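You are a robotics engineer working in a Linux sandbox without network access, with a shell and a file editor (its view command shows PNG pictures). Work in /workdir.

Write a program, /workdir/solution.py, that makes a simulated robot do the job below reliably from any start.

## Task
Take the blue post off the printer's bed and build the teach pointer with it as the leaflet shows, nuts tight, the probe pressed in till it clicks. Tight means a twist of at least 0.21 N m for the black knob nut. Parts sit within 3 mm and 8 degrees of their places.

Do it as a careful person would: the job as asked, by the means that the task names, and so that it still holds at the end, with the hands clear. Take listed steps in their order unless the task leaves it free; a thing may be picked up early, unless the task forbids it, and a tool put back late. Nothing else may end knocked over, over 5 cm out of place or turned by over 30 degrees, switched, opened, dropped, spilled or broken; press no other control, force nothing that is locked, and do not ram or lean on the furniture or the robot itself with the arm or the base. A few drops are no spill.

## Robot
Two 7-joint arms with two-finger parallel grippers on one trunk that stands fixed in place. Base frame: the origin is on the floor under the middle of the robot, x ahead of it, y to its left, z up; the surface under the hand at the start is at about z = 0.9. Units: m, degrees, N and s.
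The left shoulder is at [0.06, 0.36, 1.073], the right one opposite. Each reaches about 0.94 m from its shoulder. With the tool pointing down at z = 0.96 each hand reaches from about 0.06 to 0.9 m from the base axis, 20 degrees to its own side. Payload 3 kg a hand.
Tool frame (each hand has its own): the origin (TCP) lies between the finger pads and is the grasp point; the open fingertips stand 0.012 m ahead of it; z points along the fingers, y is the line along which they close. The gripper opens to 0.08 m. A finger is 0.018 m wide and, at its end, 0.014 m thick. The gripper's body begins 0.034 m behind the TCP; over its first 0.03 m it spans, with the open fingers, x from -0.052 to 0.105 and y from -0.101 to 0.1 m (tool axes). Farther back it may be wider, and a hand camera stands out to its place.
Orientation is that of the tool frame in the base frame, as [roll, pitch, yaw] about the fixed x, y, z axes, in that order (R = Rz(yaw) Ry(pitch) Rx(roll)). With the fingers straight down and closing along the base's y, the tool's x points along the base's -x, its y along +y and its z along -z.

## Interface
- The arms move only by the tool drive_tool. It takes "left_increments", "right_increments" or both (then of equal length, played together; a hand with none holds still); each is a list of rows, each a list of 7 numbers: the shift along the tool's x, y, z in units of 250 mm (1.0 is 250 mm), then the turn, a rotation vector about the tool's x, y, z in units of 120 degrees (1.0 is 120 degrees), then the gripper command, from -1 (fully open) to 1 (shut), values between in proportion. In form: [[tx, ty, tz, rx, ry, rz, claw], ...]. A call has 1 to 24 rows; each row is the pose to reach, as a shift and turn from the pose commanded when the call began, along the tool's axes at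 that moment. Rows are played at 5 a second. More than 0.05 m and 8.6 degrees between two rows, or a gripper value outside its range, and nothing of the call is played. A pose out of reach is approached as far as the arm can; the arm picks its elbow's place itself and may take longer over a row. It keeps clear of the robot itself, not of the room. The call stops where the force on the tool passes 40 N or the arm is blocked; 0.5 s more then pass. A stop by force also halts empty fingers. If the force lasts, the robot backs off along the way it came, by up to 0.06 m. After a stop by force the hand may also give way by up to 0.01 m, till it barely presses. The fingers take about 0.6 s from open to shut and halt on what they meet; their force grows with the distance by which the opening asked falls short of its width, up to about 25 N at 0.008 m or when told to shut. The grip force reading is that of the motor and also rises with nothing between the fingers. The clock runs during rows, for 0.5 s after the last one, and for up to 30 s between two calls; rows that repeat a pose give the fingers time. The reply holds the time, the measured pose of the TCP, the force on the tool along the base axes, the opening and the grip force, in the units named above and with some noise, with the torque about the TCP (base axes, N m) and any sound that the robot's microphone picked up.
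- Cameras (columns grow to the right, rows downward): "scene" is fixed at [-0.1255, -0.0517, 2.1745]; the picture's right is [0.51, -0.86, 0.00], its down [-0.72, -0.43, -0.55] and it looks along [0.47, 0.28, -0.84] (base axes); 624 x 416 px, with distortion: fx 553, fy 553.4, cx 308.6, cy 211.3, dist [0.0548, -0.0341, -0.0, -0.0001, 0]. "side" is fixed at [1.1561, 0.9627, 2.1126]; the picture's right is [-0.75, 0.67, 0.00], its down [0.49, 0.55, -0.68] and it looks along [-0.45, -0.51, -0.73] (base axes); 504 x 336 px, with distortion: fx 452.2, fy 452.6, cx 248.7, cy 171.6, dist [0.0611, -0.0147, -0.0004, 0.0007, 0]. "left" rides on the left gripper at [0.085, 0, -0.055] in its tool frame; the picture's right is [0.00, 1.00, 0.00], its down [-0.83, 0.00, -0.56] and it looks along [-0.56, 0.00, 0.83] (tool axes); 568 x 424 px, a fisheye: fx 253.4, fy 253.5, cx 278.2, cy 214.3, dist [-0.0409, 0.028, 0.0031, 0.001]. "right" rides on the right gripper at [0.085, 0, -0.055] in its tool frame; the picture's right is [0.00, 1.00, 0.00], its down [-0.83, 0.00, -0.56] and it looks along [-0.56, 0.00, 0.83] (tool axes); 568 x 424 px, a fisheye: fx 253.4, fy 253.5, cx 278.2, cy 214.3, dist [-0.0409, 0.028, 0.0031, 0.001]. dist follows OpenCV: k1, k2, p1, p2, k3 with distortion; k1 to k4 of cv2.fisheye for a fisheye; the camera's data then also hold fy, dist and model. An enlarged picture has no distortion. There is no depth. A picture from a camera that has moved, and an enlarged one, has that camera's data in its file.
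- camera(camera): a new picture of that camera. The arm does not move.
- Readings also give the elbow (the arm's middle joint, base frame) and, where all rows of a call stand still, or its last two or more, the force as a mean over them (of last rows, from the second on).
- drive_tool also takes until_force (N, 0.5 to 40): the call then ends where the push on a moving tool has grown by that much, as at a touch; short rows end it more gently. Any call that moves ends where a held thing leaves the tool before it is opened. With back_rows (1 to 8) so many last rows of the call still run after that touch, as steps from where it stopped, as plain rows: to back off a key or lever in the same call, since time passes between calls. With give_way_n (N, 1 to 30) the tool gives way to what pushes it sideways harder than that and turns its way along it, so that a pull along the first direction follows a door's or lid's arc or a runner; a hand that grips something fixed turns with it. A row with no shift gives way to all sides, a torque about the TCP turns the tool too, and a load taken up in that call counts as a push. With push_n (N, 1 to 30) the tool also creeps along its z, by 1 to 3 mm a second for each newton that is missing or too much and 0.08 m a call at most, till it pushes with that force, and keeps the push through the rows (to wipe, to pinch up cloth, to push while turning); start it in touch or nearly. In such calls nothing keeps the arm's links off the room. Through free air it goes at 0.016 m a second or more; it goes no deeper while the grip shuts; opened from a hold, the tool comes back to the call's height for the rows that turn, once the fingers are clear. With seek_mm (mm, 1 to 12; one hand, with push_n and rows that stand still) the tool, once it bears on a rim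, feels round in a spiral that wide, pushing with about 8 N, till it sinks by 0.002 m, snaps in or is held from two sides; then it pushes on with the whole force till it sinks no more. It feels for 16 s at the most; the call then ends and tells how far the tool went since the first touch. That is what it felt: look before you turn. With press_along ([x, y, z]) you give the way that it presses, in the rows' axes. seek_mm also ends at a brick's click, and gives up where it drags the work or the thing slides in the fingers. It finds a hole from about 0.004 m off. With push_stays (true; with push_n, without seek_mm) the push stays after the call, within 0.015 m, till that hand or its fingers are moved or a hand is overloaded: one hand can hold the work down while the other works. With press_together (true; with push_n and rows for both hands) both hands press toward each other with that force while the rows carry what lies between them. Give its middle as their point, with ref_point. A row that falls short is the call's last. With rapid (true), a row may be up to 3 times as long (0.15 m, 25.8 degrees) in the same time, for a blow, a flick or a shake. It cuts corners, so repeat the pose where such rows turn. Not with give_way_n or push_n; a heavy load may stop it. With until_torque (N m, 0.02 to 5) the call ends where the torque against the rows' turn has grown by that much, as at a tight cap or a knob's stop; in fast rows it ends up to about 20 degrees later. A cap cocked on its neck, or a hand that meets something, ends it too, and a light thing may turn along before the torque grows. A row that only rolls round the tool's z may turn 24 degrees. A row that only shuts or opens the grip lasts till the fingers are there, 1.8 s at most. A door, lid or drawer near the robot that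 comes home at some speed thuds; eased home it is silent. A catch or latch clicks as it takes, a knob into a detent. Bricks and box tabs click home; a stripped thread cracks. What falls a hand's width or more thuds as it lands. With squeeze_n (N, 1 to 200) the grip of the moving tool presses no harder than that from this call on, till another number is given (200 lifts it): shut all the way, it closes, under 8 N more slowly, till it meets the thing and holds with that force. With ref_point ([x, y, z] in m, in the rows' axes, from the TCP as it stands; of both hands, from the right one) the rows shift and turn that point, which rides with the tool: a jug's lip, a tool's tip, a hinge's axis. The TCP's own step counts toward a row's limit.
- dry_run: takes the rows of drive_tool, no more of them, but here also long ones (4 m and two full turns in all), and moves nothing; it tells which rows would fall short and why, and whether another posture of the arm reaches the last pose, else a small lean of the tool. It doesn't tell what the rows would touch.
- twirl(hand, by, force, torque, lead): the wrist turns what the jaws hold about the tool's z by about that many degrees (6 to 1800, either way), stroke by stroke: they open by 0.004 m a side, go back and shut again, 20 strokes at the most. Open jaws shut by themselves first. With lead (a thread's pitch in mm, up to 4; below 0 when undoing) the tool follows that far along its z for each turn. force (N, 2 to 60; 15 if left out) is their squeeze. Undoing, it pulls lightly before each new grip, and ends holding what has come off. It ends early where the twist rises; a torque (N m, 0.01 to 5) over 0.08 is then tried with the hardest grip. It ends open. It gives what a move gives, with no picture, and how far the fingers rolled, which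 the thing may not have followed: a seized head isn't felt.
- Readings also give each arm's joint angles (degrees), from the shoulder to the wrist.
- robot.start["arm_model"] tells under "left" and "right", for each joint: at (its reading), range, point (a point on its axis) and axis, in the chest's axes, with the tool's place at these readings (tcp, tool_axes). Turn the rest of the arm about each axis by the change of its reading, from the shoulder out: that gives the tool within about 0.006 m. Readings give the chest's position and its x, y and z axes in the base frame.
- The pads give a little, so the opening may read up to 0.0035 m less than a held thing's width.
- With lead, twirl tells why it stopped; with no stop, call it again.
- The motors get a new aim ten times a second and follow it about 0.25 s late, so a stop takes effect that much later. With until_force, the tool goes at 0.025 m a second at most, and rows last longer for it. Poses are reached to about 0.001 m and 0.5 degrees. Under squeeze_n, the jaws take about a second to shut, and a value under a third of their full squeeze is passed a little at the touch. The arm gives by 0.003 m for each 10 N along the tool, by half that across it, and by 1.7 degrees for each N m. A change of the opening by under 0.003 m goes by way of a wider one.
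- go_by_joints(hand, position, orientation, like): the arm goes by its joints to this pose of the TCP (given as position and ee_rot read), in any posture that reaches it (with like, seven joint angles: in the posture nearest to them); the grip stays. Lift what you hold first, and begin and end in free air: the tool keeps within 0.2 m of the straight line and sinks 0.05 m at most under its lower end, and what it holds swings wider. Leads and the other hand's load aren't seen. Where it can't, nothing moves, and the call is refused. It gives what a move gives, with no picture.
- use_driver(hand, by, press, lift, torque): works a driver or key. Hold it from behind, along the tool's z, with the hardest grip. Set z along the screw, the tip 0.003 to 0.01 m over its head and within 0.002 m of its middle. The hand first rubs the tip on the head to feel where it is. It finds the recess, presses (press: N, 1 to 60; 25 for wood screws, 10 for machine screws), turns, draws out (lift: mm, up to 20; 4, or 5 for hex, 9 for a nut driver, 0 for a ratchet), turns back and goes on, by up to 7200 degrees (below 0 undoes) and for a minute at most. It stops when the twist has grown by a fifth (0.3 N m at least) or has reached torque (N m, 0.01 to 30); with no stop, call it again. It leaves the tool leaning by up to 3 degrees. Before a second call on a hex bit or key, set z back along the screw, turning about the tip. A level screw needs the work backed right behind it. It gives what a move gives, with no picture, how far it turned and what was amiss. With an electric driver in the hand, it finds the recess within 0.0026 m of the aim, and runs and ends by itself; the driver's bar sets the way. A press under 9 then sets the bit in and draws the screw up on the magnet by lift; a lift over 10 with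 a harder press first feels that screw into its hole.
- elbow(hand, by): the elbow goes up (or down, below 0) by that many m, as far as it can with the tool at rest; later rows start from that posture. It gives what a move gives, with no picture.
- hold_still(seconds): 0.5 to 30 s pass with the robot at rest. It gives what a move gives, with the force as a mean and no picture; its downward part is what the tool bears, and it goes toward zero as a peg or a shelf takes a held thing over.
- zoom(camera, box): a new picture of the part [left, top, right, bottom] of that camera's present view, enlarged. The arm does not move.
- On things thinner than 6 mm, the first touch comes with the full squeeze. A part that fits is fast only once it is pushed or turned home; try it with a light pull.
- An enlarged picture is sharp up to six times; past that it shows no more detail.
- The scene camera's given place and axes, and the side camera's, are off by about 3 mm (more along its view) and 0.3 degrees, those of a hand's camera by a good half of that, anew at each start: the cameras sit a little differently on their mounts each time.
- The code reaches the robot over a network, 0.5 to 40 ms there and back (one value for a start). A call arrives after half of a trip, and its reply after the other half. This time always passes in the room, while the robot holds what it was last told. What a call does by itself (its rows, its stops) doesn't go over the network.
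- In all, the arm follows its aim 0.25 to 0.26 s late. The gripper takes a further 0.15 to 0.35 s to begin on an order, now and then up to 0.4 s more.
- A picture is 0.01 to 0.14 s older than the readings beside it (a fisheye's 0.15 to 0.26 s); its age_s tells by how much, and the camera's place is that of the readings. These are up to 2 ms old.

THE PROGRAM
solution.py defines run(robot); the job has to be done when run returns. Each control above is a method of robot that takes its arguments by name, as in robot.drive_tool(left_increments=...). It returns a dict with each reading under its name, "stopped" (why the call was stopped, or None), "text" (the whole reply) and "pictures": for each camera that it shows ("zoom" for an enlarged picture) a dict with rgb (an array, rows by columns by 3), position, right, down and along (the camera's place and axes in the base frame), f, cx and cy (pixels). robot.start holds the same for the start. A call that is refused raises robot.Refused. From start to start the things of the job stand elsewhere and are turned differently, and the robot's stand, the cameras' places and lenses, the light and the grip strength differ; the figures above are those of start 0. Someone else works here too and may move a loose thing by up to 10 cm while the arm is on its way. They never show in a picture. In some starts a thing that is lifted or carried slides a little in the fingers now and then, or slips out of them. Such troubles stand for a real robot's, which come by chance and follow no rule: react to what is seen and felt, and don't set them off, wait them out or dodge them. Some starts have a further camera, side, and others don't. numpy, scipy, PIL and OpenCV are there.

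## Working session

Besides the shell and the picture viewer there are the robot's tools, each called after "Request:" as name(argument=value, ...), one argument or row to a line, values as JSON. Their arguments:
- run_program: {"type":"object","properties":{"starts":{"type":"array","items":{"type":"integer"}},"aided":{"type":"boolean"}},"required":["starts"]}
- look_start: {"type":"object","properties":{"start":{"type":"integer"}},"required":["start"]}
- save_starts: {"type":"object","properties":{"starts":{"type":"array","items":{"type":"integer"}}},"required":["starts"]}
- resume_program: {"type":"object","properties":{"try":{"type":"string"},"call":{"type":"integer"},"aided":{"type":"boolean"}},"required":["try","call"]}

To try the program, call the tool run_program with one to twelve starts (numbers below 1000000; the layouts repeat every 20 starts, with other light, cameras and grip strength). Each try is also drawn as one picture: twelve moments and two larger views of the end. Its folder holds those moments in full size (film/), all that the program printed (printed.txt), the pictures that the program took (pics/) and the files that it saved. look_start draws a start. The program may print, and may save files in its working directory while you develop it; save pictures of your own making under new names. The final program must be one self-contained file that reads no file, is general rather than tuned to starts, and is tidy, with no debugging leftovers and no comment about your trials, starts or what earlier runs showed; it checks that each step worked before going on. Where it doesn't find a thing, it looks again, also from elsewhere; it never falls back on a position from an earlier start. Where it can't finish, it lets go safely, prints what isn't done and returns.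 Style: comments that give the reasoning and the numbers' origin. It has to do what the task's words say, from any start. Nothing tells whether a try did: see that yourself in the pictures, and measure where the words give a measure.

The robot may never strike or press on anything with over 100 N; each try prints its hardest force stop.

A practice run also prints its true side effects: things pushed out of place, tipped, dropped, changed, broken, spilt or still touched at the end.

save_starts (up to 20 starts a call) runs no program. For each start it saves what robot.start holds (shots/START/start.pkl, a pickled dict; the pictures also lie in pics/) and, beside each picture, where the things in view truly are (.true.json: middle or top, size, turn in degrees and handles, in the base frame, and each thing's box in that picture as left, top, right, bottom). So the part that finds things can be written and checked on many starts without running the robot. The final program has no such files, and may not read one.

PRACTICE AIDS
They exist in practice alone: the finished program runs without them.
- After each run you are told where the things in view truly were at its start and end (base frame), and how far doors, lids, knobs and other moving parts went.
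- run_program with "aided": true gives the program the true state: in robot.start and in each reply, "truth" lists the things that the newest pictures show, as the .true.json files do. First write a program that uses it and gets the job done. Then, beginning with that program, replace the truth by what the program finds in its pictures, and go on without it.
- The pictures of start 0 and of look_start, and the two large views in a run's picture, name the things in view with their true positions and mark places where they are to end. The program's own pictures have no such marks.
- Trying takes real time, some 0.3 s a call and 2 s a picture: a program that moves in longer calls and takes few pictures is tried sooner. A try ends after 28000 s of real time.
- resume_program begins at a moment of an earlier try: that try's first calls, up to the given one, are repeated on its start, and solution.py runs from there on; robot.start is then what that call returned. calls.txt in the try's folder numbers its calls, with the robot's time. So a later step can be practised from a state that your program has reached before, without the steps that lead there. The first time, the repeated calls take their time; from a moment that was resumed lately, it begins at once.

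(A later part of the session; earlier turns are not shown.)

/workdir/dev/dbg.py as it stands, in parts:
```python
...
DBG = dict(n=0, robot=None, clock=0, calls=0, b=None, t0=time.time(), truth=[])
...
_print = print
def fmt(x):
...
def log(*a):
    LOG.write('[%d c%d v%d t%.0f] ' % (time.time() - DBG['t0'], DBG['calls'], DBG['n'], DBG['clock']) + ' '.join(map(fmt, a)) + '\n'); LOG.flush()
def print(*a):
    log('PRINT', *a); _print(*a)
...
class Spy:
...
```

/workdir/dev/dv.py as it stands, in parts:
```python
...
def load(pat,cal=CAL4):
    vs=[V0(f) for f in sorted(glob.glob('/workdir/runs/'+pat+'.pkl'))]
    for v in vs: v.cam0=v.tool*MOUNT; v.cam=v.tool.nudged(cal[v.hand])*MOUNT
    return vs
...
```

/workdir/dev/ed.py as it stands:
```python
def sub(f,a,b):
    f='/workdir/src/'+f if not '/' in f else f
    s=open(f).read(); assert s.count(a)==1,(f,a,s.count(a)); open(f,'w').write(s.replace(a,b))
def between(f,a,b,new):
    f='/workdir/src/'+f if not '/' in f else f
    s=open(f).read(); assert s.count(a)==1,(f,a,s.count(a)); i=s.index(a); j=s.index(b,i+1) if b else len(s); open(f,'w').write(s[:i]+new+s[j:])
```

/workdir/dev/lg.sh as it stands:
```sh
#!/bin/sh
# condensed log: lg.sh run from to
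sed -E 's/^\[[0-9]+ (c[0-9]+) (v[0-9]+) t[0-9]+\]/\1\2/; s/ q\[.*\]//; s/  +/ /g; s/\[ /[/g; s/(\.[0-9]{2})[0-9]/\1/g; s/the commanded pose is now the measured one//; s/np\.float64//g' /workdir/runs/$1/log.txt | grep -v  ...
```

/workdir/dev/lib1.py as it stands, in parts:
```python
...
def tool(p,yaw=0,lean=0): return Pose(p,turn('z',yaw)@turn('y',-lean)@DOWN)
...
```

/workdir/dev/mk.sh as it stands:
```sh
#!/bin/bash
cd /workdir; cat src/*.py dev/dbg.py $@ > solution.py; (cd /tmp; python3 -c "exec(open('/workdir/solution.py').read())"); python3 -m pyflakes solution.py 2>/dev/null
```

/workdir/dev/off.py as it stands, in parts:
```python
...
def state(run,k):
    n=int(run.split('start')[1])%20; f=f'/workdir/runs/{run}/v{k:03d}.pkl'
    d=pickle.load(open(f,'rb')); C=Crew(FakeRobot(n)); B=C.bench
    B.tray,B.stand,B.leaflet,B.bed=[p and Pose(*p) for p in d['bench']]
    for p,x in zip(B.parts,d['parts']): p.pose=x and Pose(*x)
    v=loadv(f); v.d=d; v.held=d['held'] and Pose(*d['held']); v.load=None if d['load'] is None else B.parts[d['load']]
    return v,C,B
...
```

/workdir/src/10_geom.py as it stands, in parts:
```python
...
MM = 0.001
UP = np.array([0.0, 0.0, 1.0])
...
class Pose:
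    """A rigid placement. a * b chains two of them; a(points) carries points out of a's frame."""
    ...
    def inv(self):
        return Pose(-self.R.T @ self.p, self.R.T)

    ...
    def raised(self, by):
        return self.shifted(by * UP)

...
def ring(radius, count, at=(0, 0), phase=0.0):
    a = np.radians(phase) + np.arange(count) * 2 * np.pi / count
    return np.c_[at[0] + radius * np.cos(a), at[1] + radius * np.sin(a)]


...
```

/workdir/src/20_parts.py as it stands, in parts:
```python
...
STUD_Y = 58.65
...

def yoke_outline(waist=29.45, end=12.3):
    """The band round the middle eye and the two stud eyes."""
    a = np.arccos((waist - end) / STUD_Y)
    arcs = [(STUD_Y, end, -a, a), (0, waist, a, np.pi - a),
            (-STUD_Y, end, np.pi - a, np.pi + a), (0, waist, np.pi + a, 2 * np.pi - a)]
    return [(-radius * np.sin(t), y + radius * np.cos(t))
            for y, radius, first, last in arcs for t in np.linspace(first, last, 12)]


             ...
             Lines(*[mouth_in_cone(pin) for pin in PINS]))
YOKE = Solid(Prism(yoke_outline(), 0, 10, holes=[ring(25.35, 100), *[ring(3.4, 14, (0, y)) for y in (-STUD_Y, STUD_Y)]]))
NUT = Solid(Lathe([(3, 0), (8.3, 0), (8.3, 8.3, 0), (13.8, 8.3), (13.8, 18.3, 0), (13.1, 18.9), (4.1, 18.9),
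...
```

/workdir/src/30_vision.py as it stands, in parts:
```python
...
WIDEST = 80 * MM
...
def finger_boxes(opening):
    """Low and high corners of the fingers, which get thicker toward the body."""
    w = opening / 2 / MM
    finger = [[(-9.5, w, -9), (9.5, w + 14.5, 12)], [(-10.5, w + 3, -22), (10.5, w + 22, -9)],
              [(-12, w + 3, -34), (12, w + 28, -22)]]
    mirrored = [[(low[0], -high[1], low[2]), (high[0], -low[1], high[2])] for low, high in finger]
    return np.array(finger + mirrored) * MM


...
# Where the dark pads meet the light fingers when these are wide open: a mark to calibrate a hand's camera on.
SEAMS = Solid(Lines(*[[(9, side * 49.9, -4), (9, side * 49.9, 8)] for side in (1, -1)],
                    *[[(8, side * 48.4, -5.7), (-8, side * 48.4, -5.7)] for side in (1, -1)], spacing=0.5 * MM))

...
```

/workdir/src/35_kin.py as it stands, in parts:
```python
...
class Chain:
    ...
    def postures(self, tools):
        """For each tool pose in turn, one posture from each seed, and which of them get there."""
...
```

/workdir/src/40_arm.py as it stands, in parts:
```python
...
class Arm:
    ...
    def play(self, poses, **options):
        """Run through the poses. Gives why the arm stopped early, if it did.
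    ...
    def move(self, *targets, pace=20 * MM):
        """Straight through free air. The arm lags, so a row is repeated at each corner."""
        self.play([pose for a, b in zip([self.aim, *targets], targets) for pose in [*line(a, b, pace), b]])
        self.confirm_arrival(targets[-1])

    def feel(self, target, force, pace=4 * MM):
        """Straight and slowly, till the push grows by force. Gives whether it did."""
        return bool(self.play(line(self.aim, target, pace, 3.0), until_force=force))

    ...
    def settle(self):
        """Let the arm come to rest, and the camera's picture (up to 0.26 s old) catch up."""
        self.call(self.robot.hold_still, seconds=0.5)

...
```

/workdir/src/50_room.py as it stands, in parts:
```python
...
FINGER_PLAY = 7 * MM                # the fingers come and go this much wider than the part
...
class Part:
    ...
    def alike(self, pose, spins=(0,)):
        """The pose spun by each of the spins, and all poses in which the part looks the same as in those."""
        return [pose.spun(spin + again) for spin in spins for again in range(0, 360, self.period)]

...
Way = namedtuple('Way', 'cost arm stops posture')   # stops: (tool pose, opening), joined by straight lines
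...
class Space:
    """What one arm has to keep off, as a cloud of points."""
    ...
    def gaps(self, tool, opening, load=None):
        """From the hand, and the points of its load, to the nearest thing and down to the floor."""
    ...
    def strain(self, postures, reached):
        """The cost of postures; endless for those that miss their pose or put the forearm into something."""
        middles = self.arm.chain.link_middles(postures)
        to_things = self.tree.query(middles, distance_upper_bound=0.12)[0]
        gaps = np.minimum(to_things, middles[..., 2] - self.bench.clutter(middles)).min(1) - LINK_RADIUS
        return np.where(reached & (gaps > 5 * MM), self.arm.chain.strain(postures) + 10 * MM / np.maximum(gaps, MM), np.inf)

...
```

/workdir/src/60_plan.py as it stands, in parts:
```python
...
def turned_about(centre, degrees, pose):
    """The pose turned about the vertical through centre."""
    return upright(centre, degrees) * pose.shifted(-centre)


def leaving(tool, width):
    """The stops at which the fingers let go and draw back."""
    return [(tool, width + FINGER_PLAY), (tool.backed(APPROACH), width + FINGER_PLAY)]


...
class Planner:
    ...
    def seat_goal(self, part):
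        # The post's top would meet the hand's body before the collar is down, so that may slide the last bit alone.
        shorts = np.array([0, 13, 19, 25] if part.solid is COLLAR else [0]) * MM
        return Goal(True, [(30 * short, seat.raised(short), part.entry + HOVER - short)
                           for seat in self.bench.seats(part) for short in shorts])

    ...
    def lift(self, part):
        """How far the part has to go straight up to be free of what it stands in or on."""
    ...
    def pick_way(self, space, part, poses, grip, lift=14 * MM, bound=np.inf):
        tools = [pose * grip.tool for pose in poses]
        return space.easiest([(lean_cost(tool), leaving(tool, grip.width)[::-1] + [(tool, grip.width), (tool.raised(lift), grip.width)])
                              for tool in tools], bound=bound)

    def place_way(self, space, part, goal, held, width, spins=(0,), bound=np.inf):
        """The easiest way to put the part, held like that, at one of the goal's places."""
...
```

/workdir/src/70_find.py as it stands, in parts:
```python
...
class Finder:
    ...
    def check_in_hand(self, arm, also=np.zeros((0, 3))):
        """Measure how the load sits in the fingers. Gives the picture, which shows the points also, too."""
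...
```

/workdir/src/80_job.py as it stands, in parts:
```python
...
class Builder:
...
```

View /tmp/m.png

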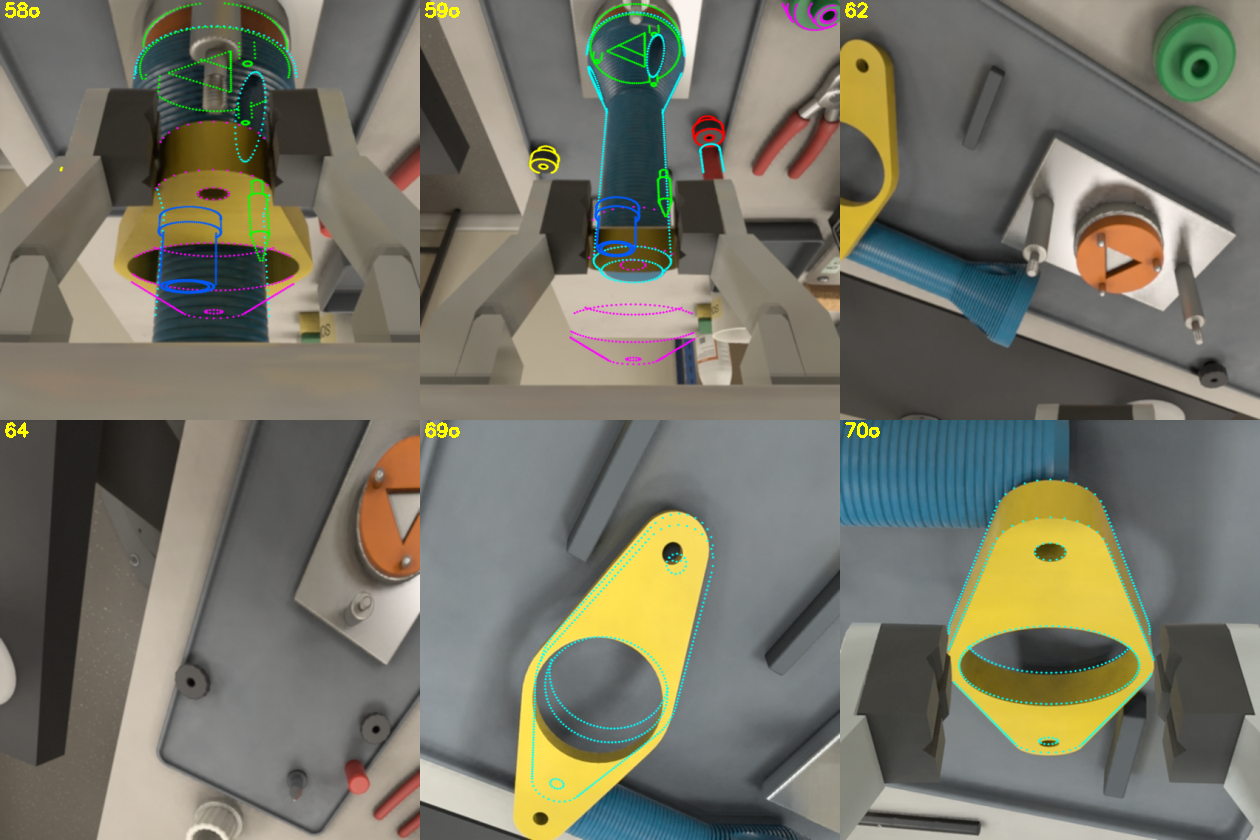

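```bash
cd /workdir; sh dev/lg.sh 030_start5 | sed -n '5,215p' | grep -v "stroke [0-9] False \[-\?0.[01][0-9]*, -\?0.[01][0-9]*, -\?0.0[0-9]*\]" | cut -c1-125
```

```text
c40v15 stock yoke 0.55 (32.8 160.3 1.2 y-178.7 t6.2)
c40v15 stock pin adapter 0.75 (-76.3 202.6 0.0 y150.7 t0.0)
c40v15 stock cap 0.50 (-74.9 123.0 0.0 y0.0 t0.0)
c40v15 stock guard 0.80 (-96.5 -9.0 0.0 y0.0 t0.0)
c40v15 stock collar 0.58 (29.8 -135.0 0.0 y-0.0 t0.0)
c40v15 stock probe 0.45 (30.1 -205.3 0.0 y0.2 t0.0)
c40v15 stock knob nut 0.30 (-145.6 40.8 2.2 y179.4 t48.6)
c40v15 stock knob nut 0.25 (-144.2 194.1 2.2 y179.4 t48.6)
c48v17 measured yoke 0.77 (35.2 160.0 9.7 y180.0 t0.2)
c54v19 measured knob nut 0.36 (-177.1 34.2 2.1 y-0.2 t56.3)
c60v21 measured knob nut 0.35 (-174.4 197.2 -0.3 y-0.0 t60.7)
c66v23 measured cap 0.82 (-75.3 123.4 -0.3 y0.0 t0.6)
c72v25 measured probe 0.81 (29.7 -205.1 -0.7 y0.2 t0.1)
c76v26 bed 0.78 (338.7 6.7 -4.0 y-0.5 t0.0) 0.64 (322.5 11.5 84.9 y-0.5 t0.0)
c79v27 bed 0.69 (338.7 6.6 -4.0 y-0.6 t0.0) 0.68 (323.0 11.8 84.5 y-0.6 t0.0)
c79v27 pick blue post False l c2.7 (317 12 186) yaw-7 lean45
c87v28 hover blue post 0.68 (323.6 12.2 84.5 y54.5 t0.8) [0.64 0.36 -0.05]
c94v29 in hand blue post 0.65 (323.8 12.0 97.7 y54.1 t1.1) [0.11 0.35 -1.46 0.26 0.34 -0.47]
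c94v29 put blue post False l c1.3 (-54 -181 102) yaw-75 lean46
c100v30 in hand blue post 0.71 (-52.3 -187.1 26.6 y-15.2 t0.1) [0.31 0.06 0.5 0.06 -0.18 -0.16]
c102v30 set down True [0.16 0.32 -0.05]
c104v30 pick pin adapter True r c1.4 (-66 209 25) yaw-148 lean-0
c115v31 hover pin adapter 0.05 (-74.2 203.3 0.0 y152.3 t0.0) [2.14 0.73 0. ]
c115v31 PRINT Trouble: the pin adapter is not where it was
c123v33 measured pin adapter 0.56 (-47.0 194.7 11.3 y-55.6 t178.1)
c123v33 pick pin adapter False l c3.9 (-47 195 16) yaw-147 lean-1
c131v34 hover pin adapter 0.76 (-47.4 194.9 10.9 y149.6 t179.8) [-0.42 0.14 -0.41]
c138v35 in hand pin adapter 0.59 (-48.0 194.7 24.8 y108.2 t179.4) [0.05 0.14 -0.62 0.38 0.23 -0.01]
c138v35 put pin adapter False l c3.4 (-72 -108 25) yaw-120 lean-1
c143v36 in hand pin adapter 0.66 (-72.3 -108.6 46.9 y129.5 t179.3) [-0.04 -0.02 -0.27 -0.68 -0.23 -0.01]
c145v36 set down False [0.17 -0.17 -4.51]
c154v38 measured pin adapter 0.61 (-71.7 -108.7 11.1 y-74.6 t179.6)
c154v38 pick blue post False l c0.7 (-52 -187 118) yaw15 lean0
c160v39 hover blue post 0.74 (-52.9 -185.8 0.0 y-15.3 t0.0) [-0.49 0.94 0. ]
c167v40 in hand blue post 0.73 (-53.1 -185.7 14.2 y-15.5 t0.2) [0.12 0.06 0.04 0.08 0.13 -0.31]
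c167v40 put blue post False l c0.6 (-64 206 118) yaw45 lean0
c173v41 in hand blue post 0.85 (-63.0 206.7 25.8 y15.1 t0.2) [0.08 -0.04 -0.13 -0.04 -0.01 0.06]
c175v41 set down True [-0.17 0.18 -0.19]
c177v41 pick pin adapter False l c3.2 (-72 -109 16) yaw-15 lean-0
c183v42 hover pin adapter 0.76 (-71.5 -108.7 10.8 y-44.0 t179.6) [0.17 0.07 -0.29]
c190v43 in hand pin adapter 0.65 (-72.1 -108.2 25.4 y-21.3 t179.2) [0.44 0.12 -0.67 -0.01 -0.43 -0.01]
c190v43 put pin adapter False l c2.1 (-63 -207 25) yaw-135 lean-1
c195v44 in hand pin adapter 0.71 (-62.7 -207.7 46.2 y18.4 t179.7) [-0.41 -0.14 0.29 0.39 0.11 -0.23]
c197v44 set down False [-0.58 0.55 -3.84]
c206v46 measured pin adapter 0.54 (-61.8 -205.4 11.1 y130.0 t179.4)
c206v46 pick pin adapter False l c3.2 (-62 -205 16) yaw-136 lean0
c210v47 hover pin adapter 0.76 (-62.4 -206.3 10.7 y119.6 t179.6) [-0.6 -0.83 -0.35]
c217v48 in hand pin adapter 0.70 (-62.1 -206.9 25.7 y-145.3 t179.6) [0.24 -0.21 -0.63 -0.28 -0.17 -0.07]
c217v48 put pin adapter False l c2.4 (-63 -128 25) yaw165 lean-0
c222v49 in hand pin adapter 0.69 (-61.7 -128.3 47.1 y-147.7 t179.7) [0.11 -0.01 -0.28 -0.07 -0.29 -0.17]
c224v49 set down False [-0.77 0.64 -4.04]
c233v51 measured pin adapter 0.60 (-63.1 -127.9 10.7 y-104.2 t178.9)
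c233v51 pick pin adapter False l c3.0 (-63 -128 15) yaw-15 lean1
c237v52 hover pin adapter 0.79 (-62.4 -127.7 10.8 y159.2 t179.4) [0.64 0.24 0.19]
c244v53 in hand pin adapter 0.72 (-63.3 -127.3 25.9 y146.0 t179.3) [-0.82 -0. -0.67 -0.11 0.11 0.1 ]
c244v53 put pin adapter False l c2.5 (-61 -206 25) yaw45 lean-0
c249v54 in hand pin adapter 0.66 (-61.8 -206.1 46.2 y38.0 t179.9) [0.08 0.03 0.15 0.03 -0.01 0.15]
c251v54 set down False [-1.01 -0.64 -4.73]
c260v56 measured pin adapter 0.54 (-63.6 -207.1 10.9 y31.4 t176.6)
c260v56 pick collar False l c2.2 (30 -135 45) yaw-105 lean-0
c264v57 hover collar 0.60 (30.0 -135.4 0.0 y-0.0 t0.0) [0.23 -0.39 0. ]
c271v58 in hand collar 0.72 (29.6 -135.1 13.9 y-0.0 t0.1) [-0.27 0.13 0.01 -0.13 0.06 -0. ]
c271v58 put collar False l c2.1 (-63 -118 45) yaw-90 lean0
c276v59 in hand collar 0.70 (-62.8 -118.7 25.2 y14.8 t0.2) [0.01 0.05 -0.01 0.07 -0.05 0. ]
c278v59 set down True [0.72 -0.44 -0.21]
c280v59 PRINT Trouble: the pin adapter does not get to its place
c280v59 pick pin adapter False l c2.8 (-64 -207 15) yaw-45 lean3
c285v60 hover pin adapter 0.77 (-62.5 -208.0 10.6 y44.2 t179.6) [1.18 -0.87 -0.31]
c292v61 in hand pin adapter 0.75 (-62.1 -208.6 24.9 y29.4 t179.9) [-0.13 -0.3 -0.72 0.24 0.02 0.29]
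c292v61 put pin adapter False l c1.7 (34 -128 25) yaw-30 lean0
c297v62 in hand pin adapter 0.79 (33.3 -129.6 45.8 y-36.0 t179.3) [-0.08 0.61 0.39 -0.24 -0.62 -0.01]
c299v62 set down False [0.85 0.3 -3.97]
c308v64 measured pin adapter 0.60 (33.0 -127.3 -1.2 y73.7 t1.3)
c308v64 pick pin adapter True r c1.1 (33 -127 16) yaw149 lean-0
c317v65 hover pin adapter 0.76 (33.1 -127.4 0.0 y73.9 t0.0) [-0.12 -0.25 0. ]
c324v66 in hand pin adapter 0.83 (32.8 -127.6 14.0 y73.8 t0.4) [-0.06 0.25 0.09 0.3 -0.18 -0.06]
c324v66 put pin adapter True r c0.6 (0 -0 43) yaw75 lean-0
c329v67 in hand pin adapter 0.79 (0.3 0.3 41.1 y0.3 t0.4) [0.15 0.52 -0.37 0.23 -0.11 0.37]
c329v67 seat 0.62 (499.8 -20.0 904.0 y-0.0 t0.0)
c331v67 slide pin adapter [0.19 -0.05 -0.09] [0. -0.4 -0.6]
c339v69 measured pin adapter 0.68 (-0.2 -0.8 25.2 y-0.3 t0.9)
c339v69 pick blue post True r c0.2 (-64 206 118) yaw15 lean0
c344v70 hover blue post 0.73 (-63.5 206.3 0.0 y15.2 t0.0) [0.07 0.1 0. ]
c351v71 in hand blue post 0.80 (-62.6 206.2 13.2 y15.3 t0.2) [-0.03 -0.23 0.37 -0.23 -0.05 0.1 ]
c351v71 put blue post True r c0.1 (-0 -0 156) yaw-0 lean-0
c356v72 in hand blue post 0.81 (0.3 -1.3 56.2 y0.1 t0.1) [0.13 0.02 -0.08 0. 0.01 0.11]
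c356v72 seat 0.78 (0.3 -0.9 25.2 y-0.3 t0.9)
c358v72 slide blue post [-0.16 -0.33 -0.21] [0.8 0.1 3. ]
c369v74 measured blue post 0.61 (-0.1 -1.5 38.1 y-1.1 t0.2)
c369v74 pick yoke False r c6.5 (35 162 25) yaw90 lean-10
c375v75 hover yoke 0.96 (35.3 159.8 9.1 y180.0 t0.2) [-0.07 -0.24 -0.54]
c382v76 in hand yoke 0.92 (35.1 159.6 23.2 y180.0 t0.2) [0.45 -0.38 0.29 -0.03 -0.06 -0.01]
c382v76 put yoke False r c4.6 (-48 -224 22) yaw-90 lean-5
c388v77 in hand yoke 0.92 (-47.1 -223.1 32.5 y0.5 t5.6) [0.03 -0.04 -0.01 -0.04 -0.14 0.03]
c390v77 set down True [0.08 0.14 -2.73]
c392v77 pick yoke True r c1.7 (-47 -288 17) yaw91 lean7
c398v78 hover yoke 0.98 (-47.8 -220.9 3.8 y0.2 t3.7) [-0.3 1.94 -0.31]
c405v79 in hand yoke 0.96 (-47.8 -221.0 24.8 y-0.3 t3.7) [-0.12 0.46 0.5 -0.03 -0.05 -0.47]
c405v79 put yoke True r c0.8 (0 -67 75) yaw91 lean12
c410v80 in hand yoke 0.93 (1.2 0.3 185.1 y-0.1 t0.4) [0.02 -0.1 -0.03 -0.08 0.01 0.03]
c410v80 seat 0.92 (499.8 -20.0 904.0 y0.0 t0.0)
c414v81 in hand yoke 0.91 (0.1 0.3 94.6 y-0.1 t0.1) [-0.07 -0.12 0.03 -0.06 0.02 0.01]
c414v81 seat 0.80 (499.7 -20.0 904.0 y0.1 t0.0)
c416v81 slide yoke [-0.05 0.42 -0.18] [-0.7 -0.3 0.5]
c426v83 measured yoke 0.69 (-0.1 -0.8 67.9 y-0.0 t1.0)
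c426v83 pick knob nut True l c2.5 (-163 34 16) yaw-0 lean-23
c434v84 hover knob nut 0.16 (-182.6 41.6 2.1 y1.8 t56.5) [-5.67 7.38 0.02]
c434v84 PRINT Trouble: the knob nut is not where it was
c442v86 measured knob nut 0.31 (-184.0 35.8 9.3 y-0.1 t52.5)
c462v94 stock knob nut 0.48 (112.5 -146.6 -4.0 y0.0 t0.0)
c468v96 measured knob nut 0.36 (-4.2 -67.7 94.9 y-0.1 t52.7)
c468v96 pick knob nut True r c6.0 (11 -72 112) yaw31 lean-10
c471v97 hover knob nut 0.00 (-3.2 -62.0 94.9 y-3.5 t53.2) [0.96 5.72 0.02]
c471v97 PRINT Trouble: the knob nut is not where it was
c477v99 measured knob nut 0.35 (3.2 -76.4 91.5 y-0.0 t54.5)
c477v99 pick knob nut True l c3.5 (20 -77 101) yaw-9 lean-21
c484v100 hover knob nut 0.10 (2.4 -74.1 91.6 y3.2 t54.6) [-0.8 2.27 0.02]
c484v100 PRINT Trouble: the knob nut is not where it was
c491v102 measured knob nut 0.38 (-1.2 -76.7 100.2 y-0.3 t55.1)
c491v102 pick knob nut True r c6.1 (13 -75 114) yaw-19 lean-18
c497v103 hover knob nut 0.05 (-10.5 -68.6 100.2 y6.9 t55.0) [-9.24 8.09 -0.04]
c497v103 PRINT Trouble: the knob nut is not where it was
c503v105 measured knob nut 0.34 (7.4 -82.4 117.2 y-0.3 t57.1)
c526v115 measured knob nut 0.76 (55.0 -314.1 -4.4 y-179.5 t1.4)
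c526v115 pick knob nut True l c2.3 (53 -312 17) yaw-44 lean20
c534v116 hover knob nut 0.77 (54.3 -314.1 -4.0 y-179.5 t0.0) [-0.51 0.09 0. ]
c541v117 in hand knob nut 0.68 (54.3 -313.8 9.6 y-179.5 t0.1) [-0.24 -0.11 0.01 -0.02 0.05 0. ]
c541v117 put knob nut True l c1.7 (-2 60 99) yaw-45 lean20
c547v118 in hand knob nut 0.59 (0.6 57.9 93.4 y-179.8 t0.3) [-0.26 0.09 -0.02 0.14 0.25 0. ]
c547v118 seat 0.74 (499.6 -20.3 904.0 y-0.1 t0.0)
c549v118 nut on True [-0.32 0.21 6.17] [-0.2 -0.6 1. ]
c550v118 nut turned [3.38 -0.19 6.07] [-0.9 0.7 -0.3] None
c559v120 measured knob nut 0.82 (-0.5 58.7 83.2 y80.1 t0.8)
c559v120 stroke l c1.7 (-2 62 98) yaw-60 lean33
c562v121 nut 0.48 (-0.4 58.9 83.6 y0.0 t0.0) [-0.52 0.26 5.6 ]
c599v122 nut 0.48 (-0.2 59.2 81.6 y0.0 t0.0) [-0.37 0.58 3.63]
c636v123 nut 0.51 (-0.3 60.7 79.8 y0.0 t0.0) [-0.43 2.08 1.78]
c665v123 stroke 6 True [0.0, -0.03, -0.25] [-0.7 1.8 1.3] 0.02 42.10
c672v124 nut 0.60 (1.1 60.9 77.0 y0.0 t0.0) [0.96 2.29 -1.02]
c677v124 stroke 0 False [0.1, 0.04, 0.31] [-3. 1.6 3. ] 0.02 41.70
c681v124 stroke 1 False [-0.02, -0.03, 0.35] [-3.1 5.2 1.9] 0.02 42.00
c685v124 stroke 2 False [-0.09, -0.04, 0.43] [0.9 -0.1 0.2] 0.02 41.70
c689v124 stroke 3 False [0.08, 0.04, 0.42] [-3.1 4.3 2.6] 0.02 42.50
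c699v126 measured knob nut 0.77 (112.5 -145.8 -5.1 y0.0 t0.5)
c699v126 pick knob nut True r c2.6 (105 -146 15) yaw0 lean20
c707v127 hover knob nut 0.74 (112.0 -145.7 -4.0 y0.0 t0.0) [-0.63 0.04 0. ]
c714v128 in hand knob nut 0.73 (111.5 -144.9 10.2 y0.0 t0.3) [0.01 0.14 0.08 -0.14 -0.28 0. ]
c714v128 put knob nut True r c2.2 (5 -64 97) yaw135 lean20
c719v129 in hand knob nut 0.62 (-2.1 -57.1 93.5 y134.6 t0.3) [2.26 0.09 -0.67 0.01 0.06 -0. ]
c719v129 seat 0.66 (498.6 -16.4 904.0 y-0.1 t0.0)
c721v129 nut on True [0.11 -0.26 5.99] [0.3 0. 0.6]
c722v129 nut turned [-14.19 1.74 5.59] [-0.5 4. -2.1] None
c731v131 measured knob nut 0.82 (-1.5 -59.0 83.6 y35.0 t0.8)
c731v131 stroke r c1.8 (3 -61 98) yaw150 lean33
c735v132 nut 0.74 (-1.2 -59.0 83.8 y0.0 t0.0) [-1.1 -0.4 5.79]
c772v133 nut 0.66 (-1.2 -59.3 81.8 y0.0 t0.0) [-1.12 -0.68 3.82]
c809v134 nut 0.69 (-2.7 -59.5 79.9 y0.0 t0.0) [-2.56 -0.84 1.86]
c846v135 nut 0.78 (-2.8 -61.3 78.0 y0.0 t0.0) [-2.72 -2.68 -0.02]
c851v135 stroke 0 True [0.02, 0.18, -0.12] [1.2 -1.8 0.1] 0.02 41.90
c855v135 stroke 1 False [-0.01, 0.06, 0.26] [-3.5 0.1 -0.1] 0.02 41.90
c859v135 stroke 2 False [0.04, 0.09, 0.31] [0.6 0.2 0.1] 0.02 42.00
c863v135 stroke 3 False [0.14, 0.18, 0.24] [-0.9 -0.1 0. ] 0.02 41.40
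c867v135 stroke 4 False [-0.04, 0.02, 0.38] [-6.1 -0.8 0.2] 0.02 41.70
c869v135 pick collar True r c1.7 (-60 -122 47) yaw90 lean0
c874v136 hover collar 0.60 (-59.5 -120.9 0.0 y14.8 t0.0) [0.82 1.39 0. ]
c881v137 in hand collar 0.69 (-59.2 -121.2 13.0 y14.8 t0.2) [-0.86 0.42 -0.26 -0.13 0.18 0. ]
c881v137 put collar True r c1.4 (-0 -0 150) yaw75 lean0
c886v138 in hand collar 0.67 (0.2 0.3 184.7 y0.1 t0.1) [-0.01 0.09 -0.04 0.05 -0.02 0. ]
c886v138 seat 0.41 (1.3 -5.1 38.1 y-1.1 t0.2)
c889v139 in hand collar 0.69 (1.4 -5.2 184.4 y0.1 t0.1) [-0. 0. -0.01 -0.07 0.02 -0. ]
```

```bash
cd /workdir; export OMP_NUM_THREADS=1; cat > /tmp/t.py <<'E'
exec(open('/workdir/dev/off.py').read())
v,C,B=state('030_start10',48)
P=Planner(B,C.arms); y=B.parts[2]
print((y.pose.p-B.stand.p)/MM,y.pose.yaw,y.pose.tilt,(B.leaflet.p-B.stand.p)/MM,(B.tray.p-B.stand.p)/MM)
for arm in C.arms:
    S=Space(B,arm,y)
    for g in y.grips[-3:]:
        for pose in y.alike(y.pose):
            t=pose*g.tool
            q,r=arm.chain.postures([t])
            print(arm.side,(t.p-B.stand.p)/MM,S.gaps(t,g.width+FINGER_PLAY)/MM,r,S.strain(q,r))
E
python3 /tmp/t.py
```

```text
[-77.05 191.97   4.56] 90.2864063719882 5.286545182293233 [-10.43 310.86  -4.  ] [-13.13  -0.25  -4.  ]
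left [-142.4   191.66   17.62] [8.36 9.13] [False False False False False] [inf inf inf inf inf]
left [-10.41 192.31   5.4 ] [ 4.6  -8.51] [ True  True  True  True  True] [0.56 0.56 0.56 0.49 0.71]
left [-142.54  191.65   17.6 ] [4.66 8.53] [False False False False False] [inf inf inf inf inf]
left [-10.28 192.31   5.37] [ 3.84 -8.96] [ True  True  True  True  True] [0.5  0.5  0.5  0.54 0.64]
left [-142.72  191.65   17.58] [-4.66  7.85] [False False False False False] [inf inf inf inf inf]
left [-10.11 192.31   5.31] [  3.1  -10.51] [ True  True  True  True  True] [0.44 0.44 0.44 0.48 0.55]
right [-142.4   191.66   17.62] [8.36 9.13] [ True  True  True  True  True] [0.32 0.33 0.32 0.26  inf]
right [-10.41 192.31   5.4 ] [ 4.6  -8.51] [ True  True  True  True  True] [0.07 0.07 0.07 0.33 0.21]
right [-142.54  191.65   17.6 ] [4.66 8.53] [ True  True  True  True  True] [0.3  0.3  0.29 0.36  inf]
right [-10.28 192.31   5.37] [ 3.84 -8.96] [ True  True  True  True  True] [0.08 0.08 0.08 0.31 0.22]
right [-142.72  191.65   17.58] [-4.66  7.85] [ True  True  True  True  True] [0.29 0.29 0.3  0.53 1.09]
right [-10.11 192.31   5.31] [  3.1  -10.51] [ True  True  True  True  True] [0.08 0.08 0.08 0.29 0.23]
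```

```bash
cd /workdir; export OMP_NUM_THREADS=1; cat > /tmp/t.py <<'E'
exec(open('/workdir/dev/off.py').read())
v,C,B=state('030_start10',48)
P=Planner(B,C.arms); y=B.parts[2]
print(P.lift(y))
arm=C.arms[1]; S=Space(B,arm,y)
for g in y.grips[-3:]:
    print(g.cost,g.width)
    pick=P.pick_way(S,y,y.alike(y.pose),g,P.lift(y)); print(pick and pick.cost)
    t=y.alike(y.pose)[0]*g.tool
    for s,o in leaving(t,g.width)[::-1]+[(t.raised(P.lift(y)),g.width)]:
        q,r=arm.chain.postures([s]); print('  ',(s.p-B.stand.p)/MM,S.gaps(s,o)/MM,r,S.strain(q,r))
    pl=P.place_way(S,y,P.seat_goal(y),g.tool.inv(),g.width); print(pl and pl.cost)
E
python3 /tmp/t.py
```

```text
0.03994347496004657
1.74 0.027
0.9145613009544469
   [-144.54  191.71   62.57] [ 6.12 54.08] [ True  True  True  True  True] [0.33 0.33 0.32 0.32 1.35]
   [-142.4   191.66   17.62] [8.36 9.13] [ True  True  True  True  True] [0.32 0.33 0.32 0.26  inf]
   [-142.4   191.66   57.56] [ 8.01 49.08] [ True  True  True  True  True] [0.33 0.33 0.32 0.32 1.54]
None
1.8599999999999999 0.027
None
   [-147.8  191.7   62.3] [ 0.66 53.22] [ True  True  True  True  True] [0.32 0.32 0.31 0.39 1.18]
   [-142.54  191.65   17.6 ] [4.66 8.53] [ True  True  True  True  True] [0.3  0.3  0.29 0.36  inf]
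   [-142.54  191.65   57.55] [ 4.67 48.48] [ True  True  True  True  True] [0.31 0.31 0.31 0.38 1.17]
0.9223600953974284
2.01 0.027
None
   [-151.85  191.67   61.64] [-6.75 51.91] [ True  True  True  True  True] [0.32 0.32 0.32 0.51 0.77]
   [-142.72  191.65   17.58] [-4.66  7.85] [ True  True  True  True  True] [0.29 0.29 0.3  0.53 1.09]
   [-142.72  191.65   57.52] [-4.67 47.8 ] [ True  True  True  True  True] [0.3  0.3  0.3  0.38 0.78]
0.7994234924767598
```

```bash
cd /workdir; cat > /tmp/e.py <<'E'
exec(open('/workdir/dev/ed.py').read())
sub('30_vision.py','(9, side * 49.9, -4), (9, side * 49.9, 8)','(9, side * 50.05, -4), (9, side * 50.05, 8)')
sub('30_vision.py','(8, side * 48.4, -5.7), (-8, side * 48.4, -5.7)','(8, side * 48.55, -5.7), (-8, side * 48.55, -5.7)')
sub('20_parts.py','waist=29.45, end=12.3','waist=29.2, end=12.2')
sub('20_parts.py','ring(25.35, 100)','ring(25.2, 100)')
for f in ('20_parts.py','30_vision.py'):
    s=open('/workdir/src/'+f).read()
    if 'w + 3, -22' in s:
        sub(f,'(-10.5, w + 3, -22)','(-10.5, w + 7, -22)'); sub(f,'(-12, w + 3, -34)','(-12, w + 12, -34)')
E
python3 /tmp/e.py; cat > dev/res.py <<'E'


# ---- resuming: rebuild the program's knowledge from an earlier try's pickles
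def restore(robot, run, k, claw=None):
    import glob
    n = int(run.split('start')[1]) % 20
    now, spy = robot.start, Spy(robot)
    spy.start = pickle.load(open(f'/workdir/shots/{n}/start.pkl', 'rb'))
    b = Builder(spy); B = b.bench
    ds = [pickle.load(open(f'/workdir/runs/{run}/v{i:03d}.pkl', 'rb')) for i in range(1, k + 1)]
    d = ds[-1]
    B.tray, B.stand, B.leaflet, B.bed = [p and Pose(*p) for p in d['bench']]
    for p, x in zip(B.parts, d['parts']):
        p.pose = x and Pose(*x); p.doubtful = not x
    for a in b.crew.arms:
        a.reply = now; a.aim = a.pose
        own = [x for x in ds if x['side'] == a.side]
        a.mount = Pose(*own[-1]['mount'])
        a.claw = 1 - 2 * a.opening / WIDEST
        if a.side == d['side']:
            b.crew.working = Way(0, a, [(a.aim, a.opening)], a.joints); arm = a
            if d['load'] is not None:
                a.load, a.held, a.width, a.claw = B.parts[d['load']], Pose(*d['held']), a.opening + MM, 1.0
    return b, arm
def truth(name):
    return [(np.round((np.array(t['centre']) - DBG['b'].stand.p) * 1000), t['yaw'], t['tilt']) for t in DBG['truth'] if name in t['name']]
def guarded(f):
    def run(robot):
        try: f(robot)
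        except Exception:
            import traceback; log(traceback.format_exc()); _print(traceback.format_exc()[-900:])
    return run
E
cat > /tmp/x.py <<'E'
@guarded
def run(robot):
    b,arm=restore(robot,'030_start10',29)
    def say(t): print(t,fmt(arm.pose*arm.held),arm.force,arm.reply['stopped'],'|',[l for l in arm.reply['text'].split('\n') if not l.startswith(('left_','right_','chest','clock'))],DBG['clock'],truth('adapter'))
    arm.settle(); say('start')
    down=(arm.pose.R.T@-UP).tolist()
    arm.play([arm.aim]*2,push_n=8,seek_mm=3,press_along=down); say('seek')
    arm.settle(); say('after')
    arm.aim=arm.pose
    for dx,dy in [(2,0),(-1,-2.5)]:
        seat=b.bench.stand*Pose((dx*MM,dy*MM,0.036))*arm.held.inv()
        arm.feel(arm.aim.raised(seat.p[2]-arm.aim.p[2]),12); arm.move(seat)
        arm.feel(seat.raised(-13*MM),4,2*MM); say('touch')
        arm.play([arm.aim]*2,push_n=8,seek_mm=4,press_along=down); say('seek')
        arm.aim=arm.pose
E
cat dev/res.py /tmp/x.py > /tmp/xx.py; sh dev/mk.sh /tmp/xx.py; (top -b -d 20 -n 30 > /tmp/top.txt &)
```

```text
(no output)
```

Request:
resume_program(
  try="030_start10",
  call=115,
  aided=true,
)

```text
start 10: the program ran to its end; ended at 228 s after 11 calls; force stops 0; side effects: tp adapter is still touched; picture: runs/031_start10/film.png
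truly, at the start (base frame, m): blue printed part middle [0.72, 0.048, 1.058], turned 43.0 degrees; pin adapter middle [0.35, 0.22, 0.915], turned -70.0 degrees; clamp yoke middle [0.435, 0.19, 0.919], turned -90.0 degrees; grip collar middle [0.403, -0.29, 0.926], turned 16.0 degrees; nose cap middle [0.345, 0.14, 0.923], turned -90.0 degrees; tip guard middle [0.264, -0.128, 0.923], turned 178.0 degrees; black knob nut middle [0.508, -0.129, 0.909], turned -170.0 degrees; black knob nut middle [0.392, -0.142, 0.913], turned 45.0 degrees; steel probe middle [0.43, -0.175, 0.93], turned -90.0 degrees; head cable chain middle [0.775, 0.083, 1.22], slid to 0.0 (shut 0.0, open 0.055); print key middle [0.672, -0.233, 1.061], slid to -0.0 (shut 0.0, open 0.003); stop key middle [0.672, -0.27, 1.061], slid to -0.0 (shut 0.0, open 0.003); heat key middle [0.672, -0.233, 1.03], slid to -0.0 (shut 0.0, open 0.003); feed key middle [0.672, -0.27, 1.03], slid to -0.0 (shut 0.0, open 0.003); bed key middle [0.672, -0.233, 0.999], slid to -0.0 (shut 0.0, open 0.003); home key middle [0.672, -0.27, 0.999], slid to -0.0 (shut 0.0, open 0.003)
truly, at the end (base frame, m): blue printed part middle [0.33, -0.186, 0.973], turned -134.0 degrees; pin adapter middle [0.4, 0.03, 0.941], turned -90.0 degrees; clamp yoke middle [0.435, 0.19, 0.919], turned -90.0 degrees; grip collar middle [0.403, -0.29, 0.926], turned 16.0 degrees; nose cap middle [0.345, 0.14, 0.923], turned -90.0 degrees; tip guard middle [0.264, -0.128, 0.923], turned 178.0 degrees; black knob nut middle [0.508, -0.129, 0.909], turned -170.0 degrees; black knob nut middle [0.392, -0.142, 0.913], turned 45.0 degrees; steel probe middle [0.43, -0.175, 0.93], turned -90.0 degrees; flange stand middle [0.4, 0.03, 0.946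], turned -90.0 degrees; pointer kit tray middle [0.39, 0.03, 0.907], turned -90.0 degrees; hex key middle [0.55, 0.14, 0.902], turned -78.0 degrees; pliers middle [0.573, -0.09, 0.908], turned 82.0 degrees; printed test cube middle [0.585, 0.31, 0.91], turned 21.0 degrees; pointer leaflet middle [0.386, 0.55, 1.033], turned -89.0 degrees; print bed middle [0.761, 0.009, 0.98], slid to 0.17 (shut 0.0, open 0.17)
truly, parts that move: head cable chain slides from 0 (shut) to 55 (open) mm: 0 at the start, 0 to 0 on the way, 0 at the end; print key slides from 0 (shut) to 3 (open) mm: -0 at the start, -0 to -0 on the way, -0 at the end; stop key slides from 0 (shut) to 3 (open) mm: -0 at the start, -0 to -0 on the way, -0 at the end; heat key slides from 0 (shut) to 3 (open) mm: -0 at the start, -0 to -0 on the way, -0 at the end; feed key slides from 0 (shut) to 3 (open) mm: -0 at the start, -0 to -0 on the way, -0 at the end; bed key slides from 0 (shut) to 3 (open) mm: -0 at the start, -0 to -0 on the way, -0 at the end; home key slides from 0 (shut) to 3 (open) mm: -0 at the start, -0 to -0 on the way, -0 at the end; printer gantry slides from 0 (shut) to 168 (open) mm: 0 at the start, 0 to 0.1 on the way, 0.1 at the end
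opped in row 2 (right hand): it sank and bears again, or is held from two sides; the commanded pose is now the measured one | ["right joints allow a turn about the tool's z of: [190.0, -140.0]", 'the right tool went since the first touch: [-0.0002, 0.0, -0.0061]', 'stopped in row 2 (right hand): it sank and bears again, or is held from two sides; the commanded pose is now the measured one'] 211.4 [(array([ 1., -0., 37.]), -90.0, 0)]
after (0.8 -0.2 26.2 y-0.3 t0.3) [0.7 0.1 0.5] None | [] 212.4 [(array([ 1., -0., 37.]), -90.0, 0)]
touch (1.8 -0.1 33.0 y-0.3 t0.2) [-0.8 -0.1  0. ] stopped in row 4 (right hand): the force on the tool changed by as much as was asked; the commanded pose now lies on the row's line, as far along as the tool got | ["right joints allow a turn about the tool's z of: [190.0, -140.0]", "stopped in row 4 (right hand): the force on the tool changed by as much as was asked; the commanded pose now lies on the row's line, as far along as the tool got"] 215.8 [(array([ 2., -0., 44.]), -90.0, 0)]
seek (-0.4 0.4 26.0 y-0.3 t0.2) [-0.1 -0.2  0.5] stopped in row 2 (right hand): it sank and bears again, or is held from two sides; the commanded pose is now the measured one | ["right joints allow a turn about the tool's z of: [190.0, -140.0]", 'the right tool went since the first touch: [-0.0022, 0.0003, -0.0069]', 'stopped in row 2 (right hand): it sank and bears again, or is held from two sides; the commanded pose is now the measured one'] 219.7 [(array([-0.,  1., 37.]), -90.0, 0)]
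touch (-1.2 -2.2 33.0 y-0.3 t0.2) [-0.5  0.7  0.4] stopped in row 4 (right hand): the force on the tool changed by as much as was asked; the commanded pose now lies on the row's line, as far along as the tool got | ["right joints allow a turn about the tool's z of: [190.0, -140.0]", "stopped in row 4 (right hand): the force on the tool changed by as much as was asked; the commanded pose now lies on the row's line, as far along as the tool got"] 223.1 [(array([-1., -2., 44.]), -90.0, 0)]
seek (-0.3 -0.5 25.8 y0.6 t0.5) [-0.4  0.  -0.1] stopped in row 2 (right hand): it sank and bears again, or is held from two sides; the commanded pose is now the measured one | ["right joints allow a turn about the tool's z of: [190.0, -140.0]", 'the right tool went since the first touch: [0.0005, 0.0016, -0.007]', 'stopped in row 2 (right hand): it sank and bears again, or is held from two sides; the commanded pose is now the measured one'] 227.7 [(array([-0., -0., 37.]), -90.0, 0)]
```

```bash
cd /workdir; grep -A4 "PID" /tmp/top.txt | grep -v PID | head -12; pkill top; cat > /tmp/x.py <<'E'
@guarded
def run(robot):
    b,arm=restore(robot,'030_start13',52)
    def say(t): print(t,fmt(arm.pose*arm.held),arm.force,(arm.reply['stopped'] or '')[32:70],[l[-28:] for l in arm.reply['text'].split('\n') if 'first touch' in l],DBG['clock'],truth('yoke'))
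    b.finder.check_in_hand(arm); say('start')
    for dx,dy,yaw in [(0,2,0),(2,-1.5,0),(-1,2.5,0.5),(0,0,-0.7),(0,-2.5,0)]:
        near=b.bench.stand([0,STUD_Y*MM,0])
        seat=turned_about(near,yaw,b.bench.stand*Pose((dx*MM,dy*MM,0.092)))*arm.held.inv()
        arm.move(seat); down=(arm.pose.R.T@-UP).tolist()
        arm.feel(seat.raised(-26*MM),4,2*MM); say('touch')
        arm.play([arm.aim]*2,push_n=6,seek_mm=4,press_along=down); say('seek')
        b.finder.check_in_hand(arm); say('look')
        arm.feel(arm.aim.raised(seat.p[2]-arm.aim.p[2]),8,2*MM); say('up')
        b.finder.check_in_hand(arm); say('look')
E
cat dev/res.py /tmp/x.py > /tmp/xx.py; sh dev/mk.sh /tmp/xx.py
```

```text
  445 agent     20   0    6104   5180   3808 S   4.9   0.1   0:00.61 bash
    1 root      10 -10   65816  13724  10156 S   0.0   0.3   1:00.62 process_a+
    2 root      20   0       0      0      0 S   0.0   0.0   0:00.00 kthreadd
    3 root      20   0       0      0      0 S   0.0   0.0   0:00.00 pool_work+
--
  440 root      20   0   29372  14300   5604 S   0.4   0.4   1:24.98 python3.13
 4804 root      20   0       0      0      0 I   0.2   0.0   0:28.06 kdamond.0
    1 root      10 -10   65816  13724  10156 S   0.1   0.3   1:00.65 process_a+
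 5346 root      20   0       0      0      0 I   0.0   0.0   0:00.08 kworker/1+
--
  440 root      20   0   29372  14300   5604 S   0.4   0.4   1:25.06 python3.13
 4804 root      20   0       0      0      0 I   0.2   0.0   0:28.11 kdamond.0
```

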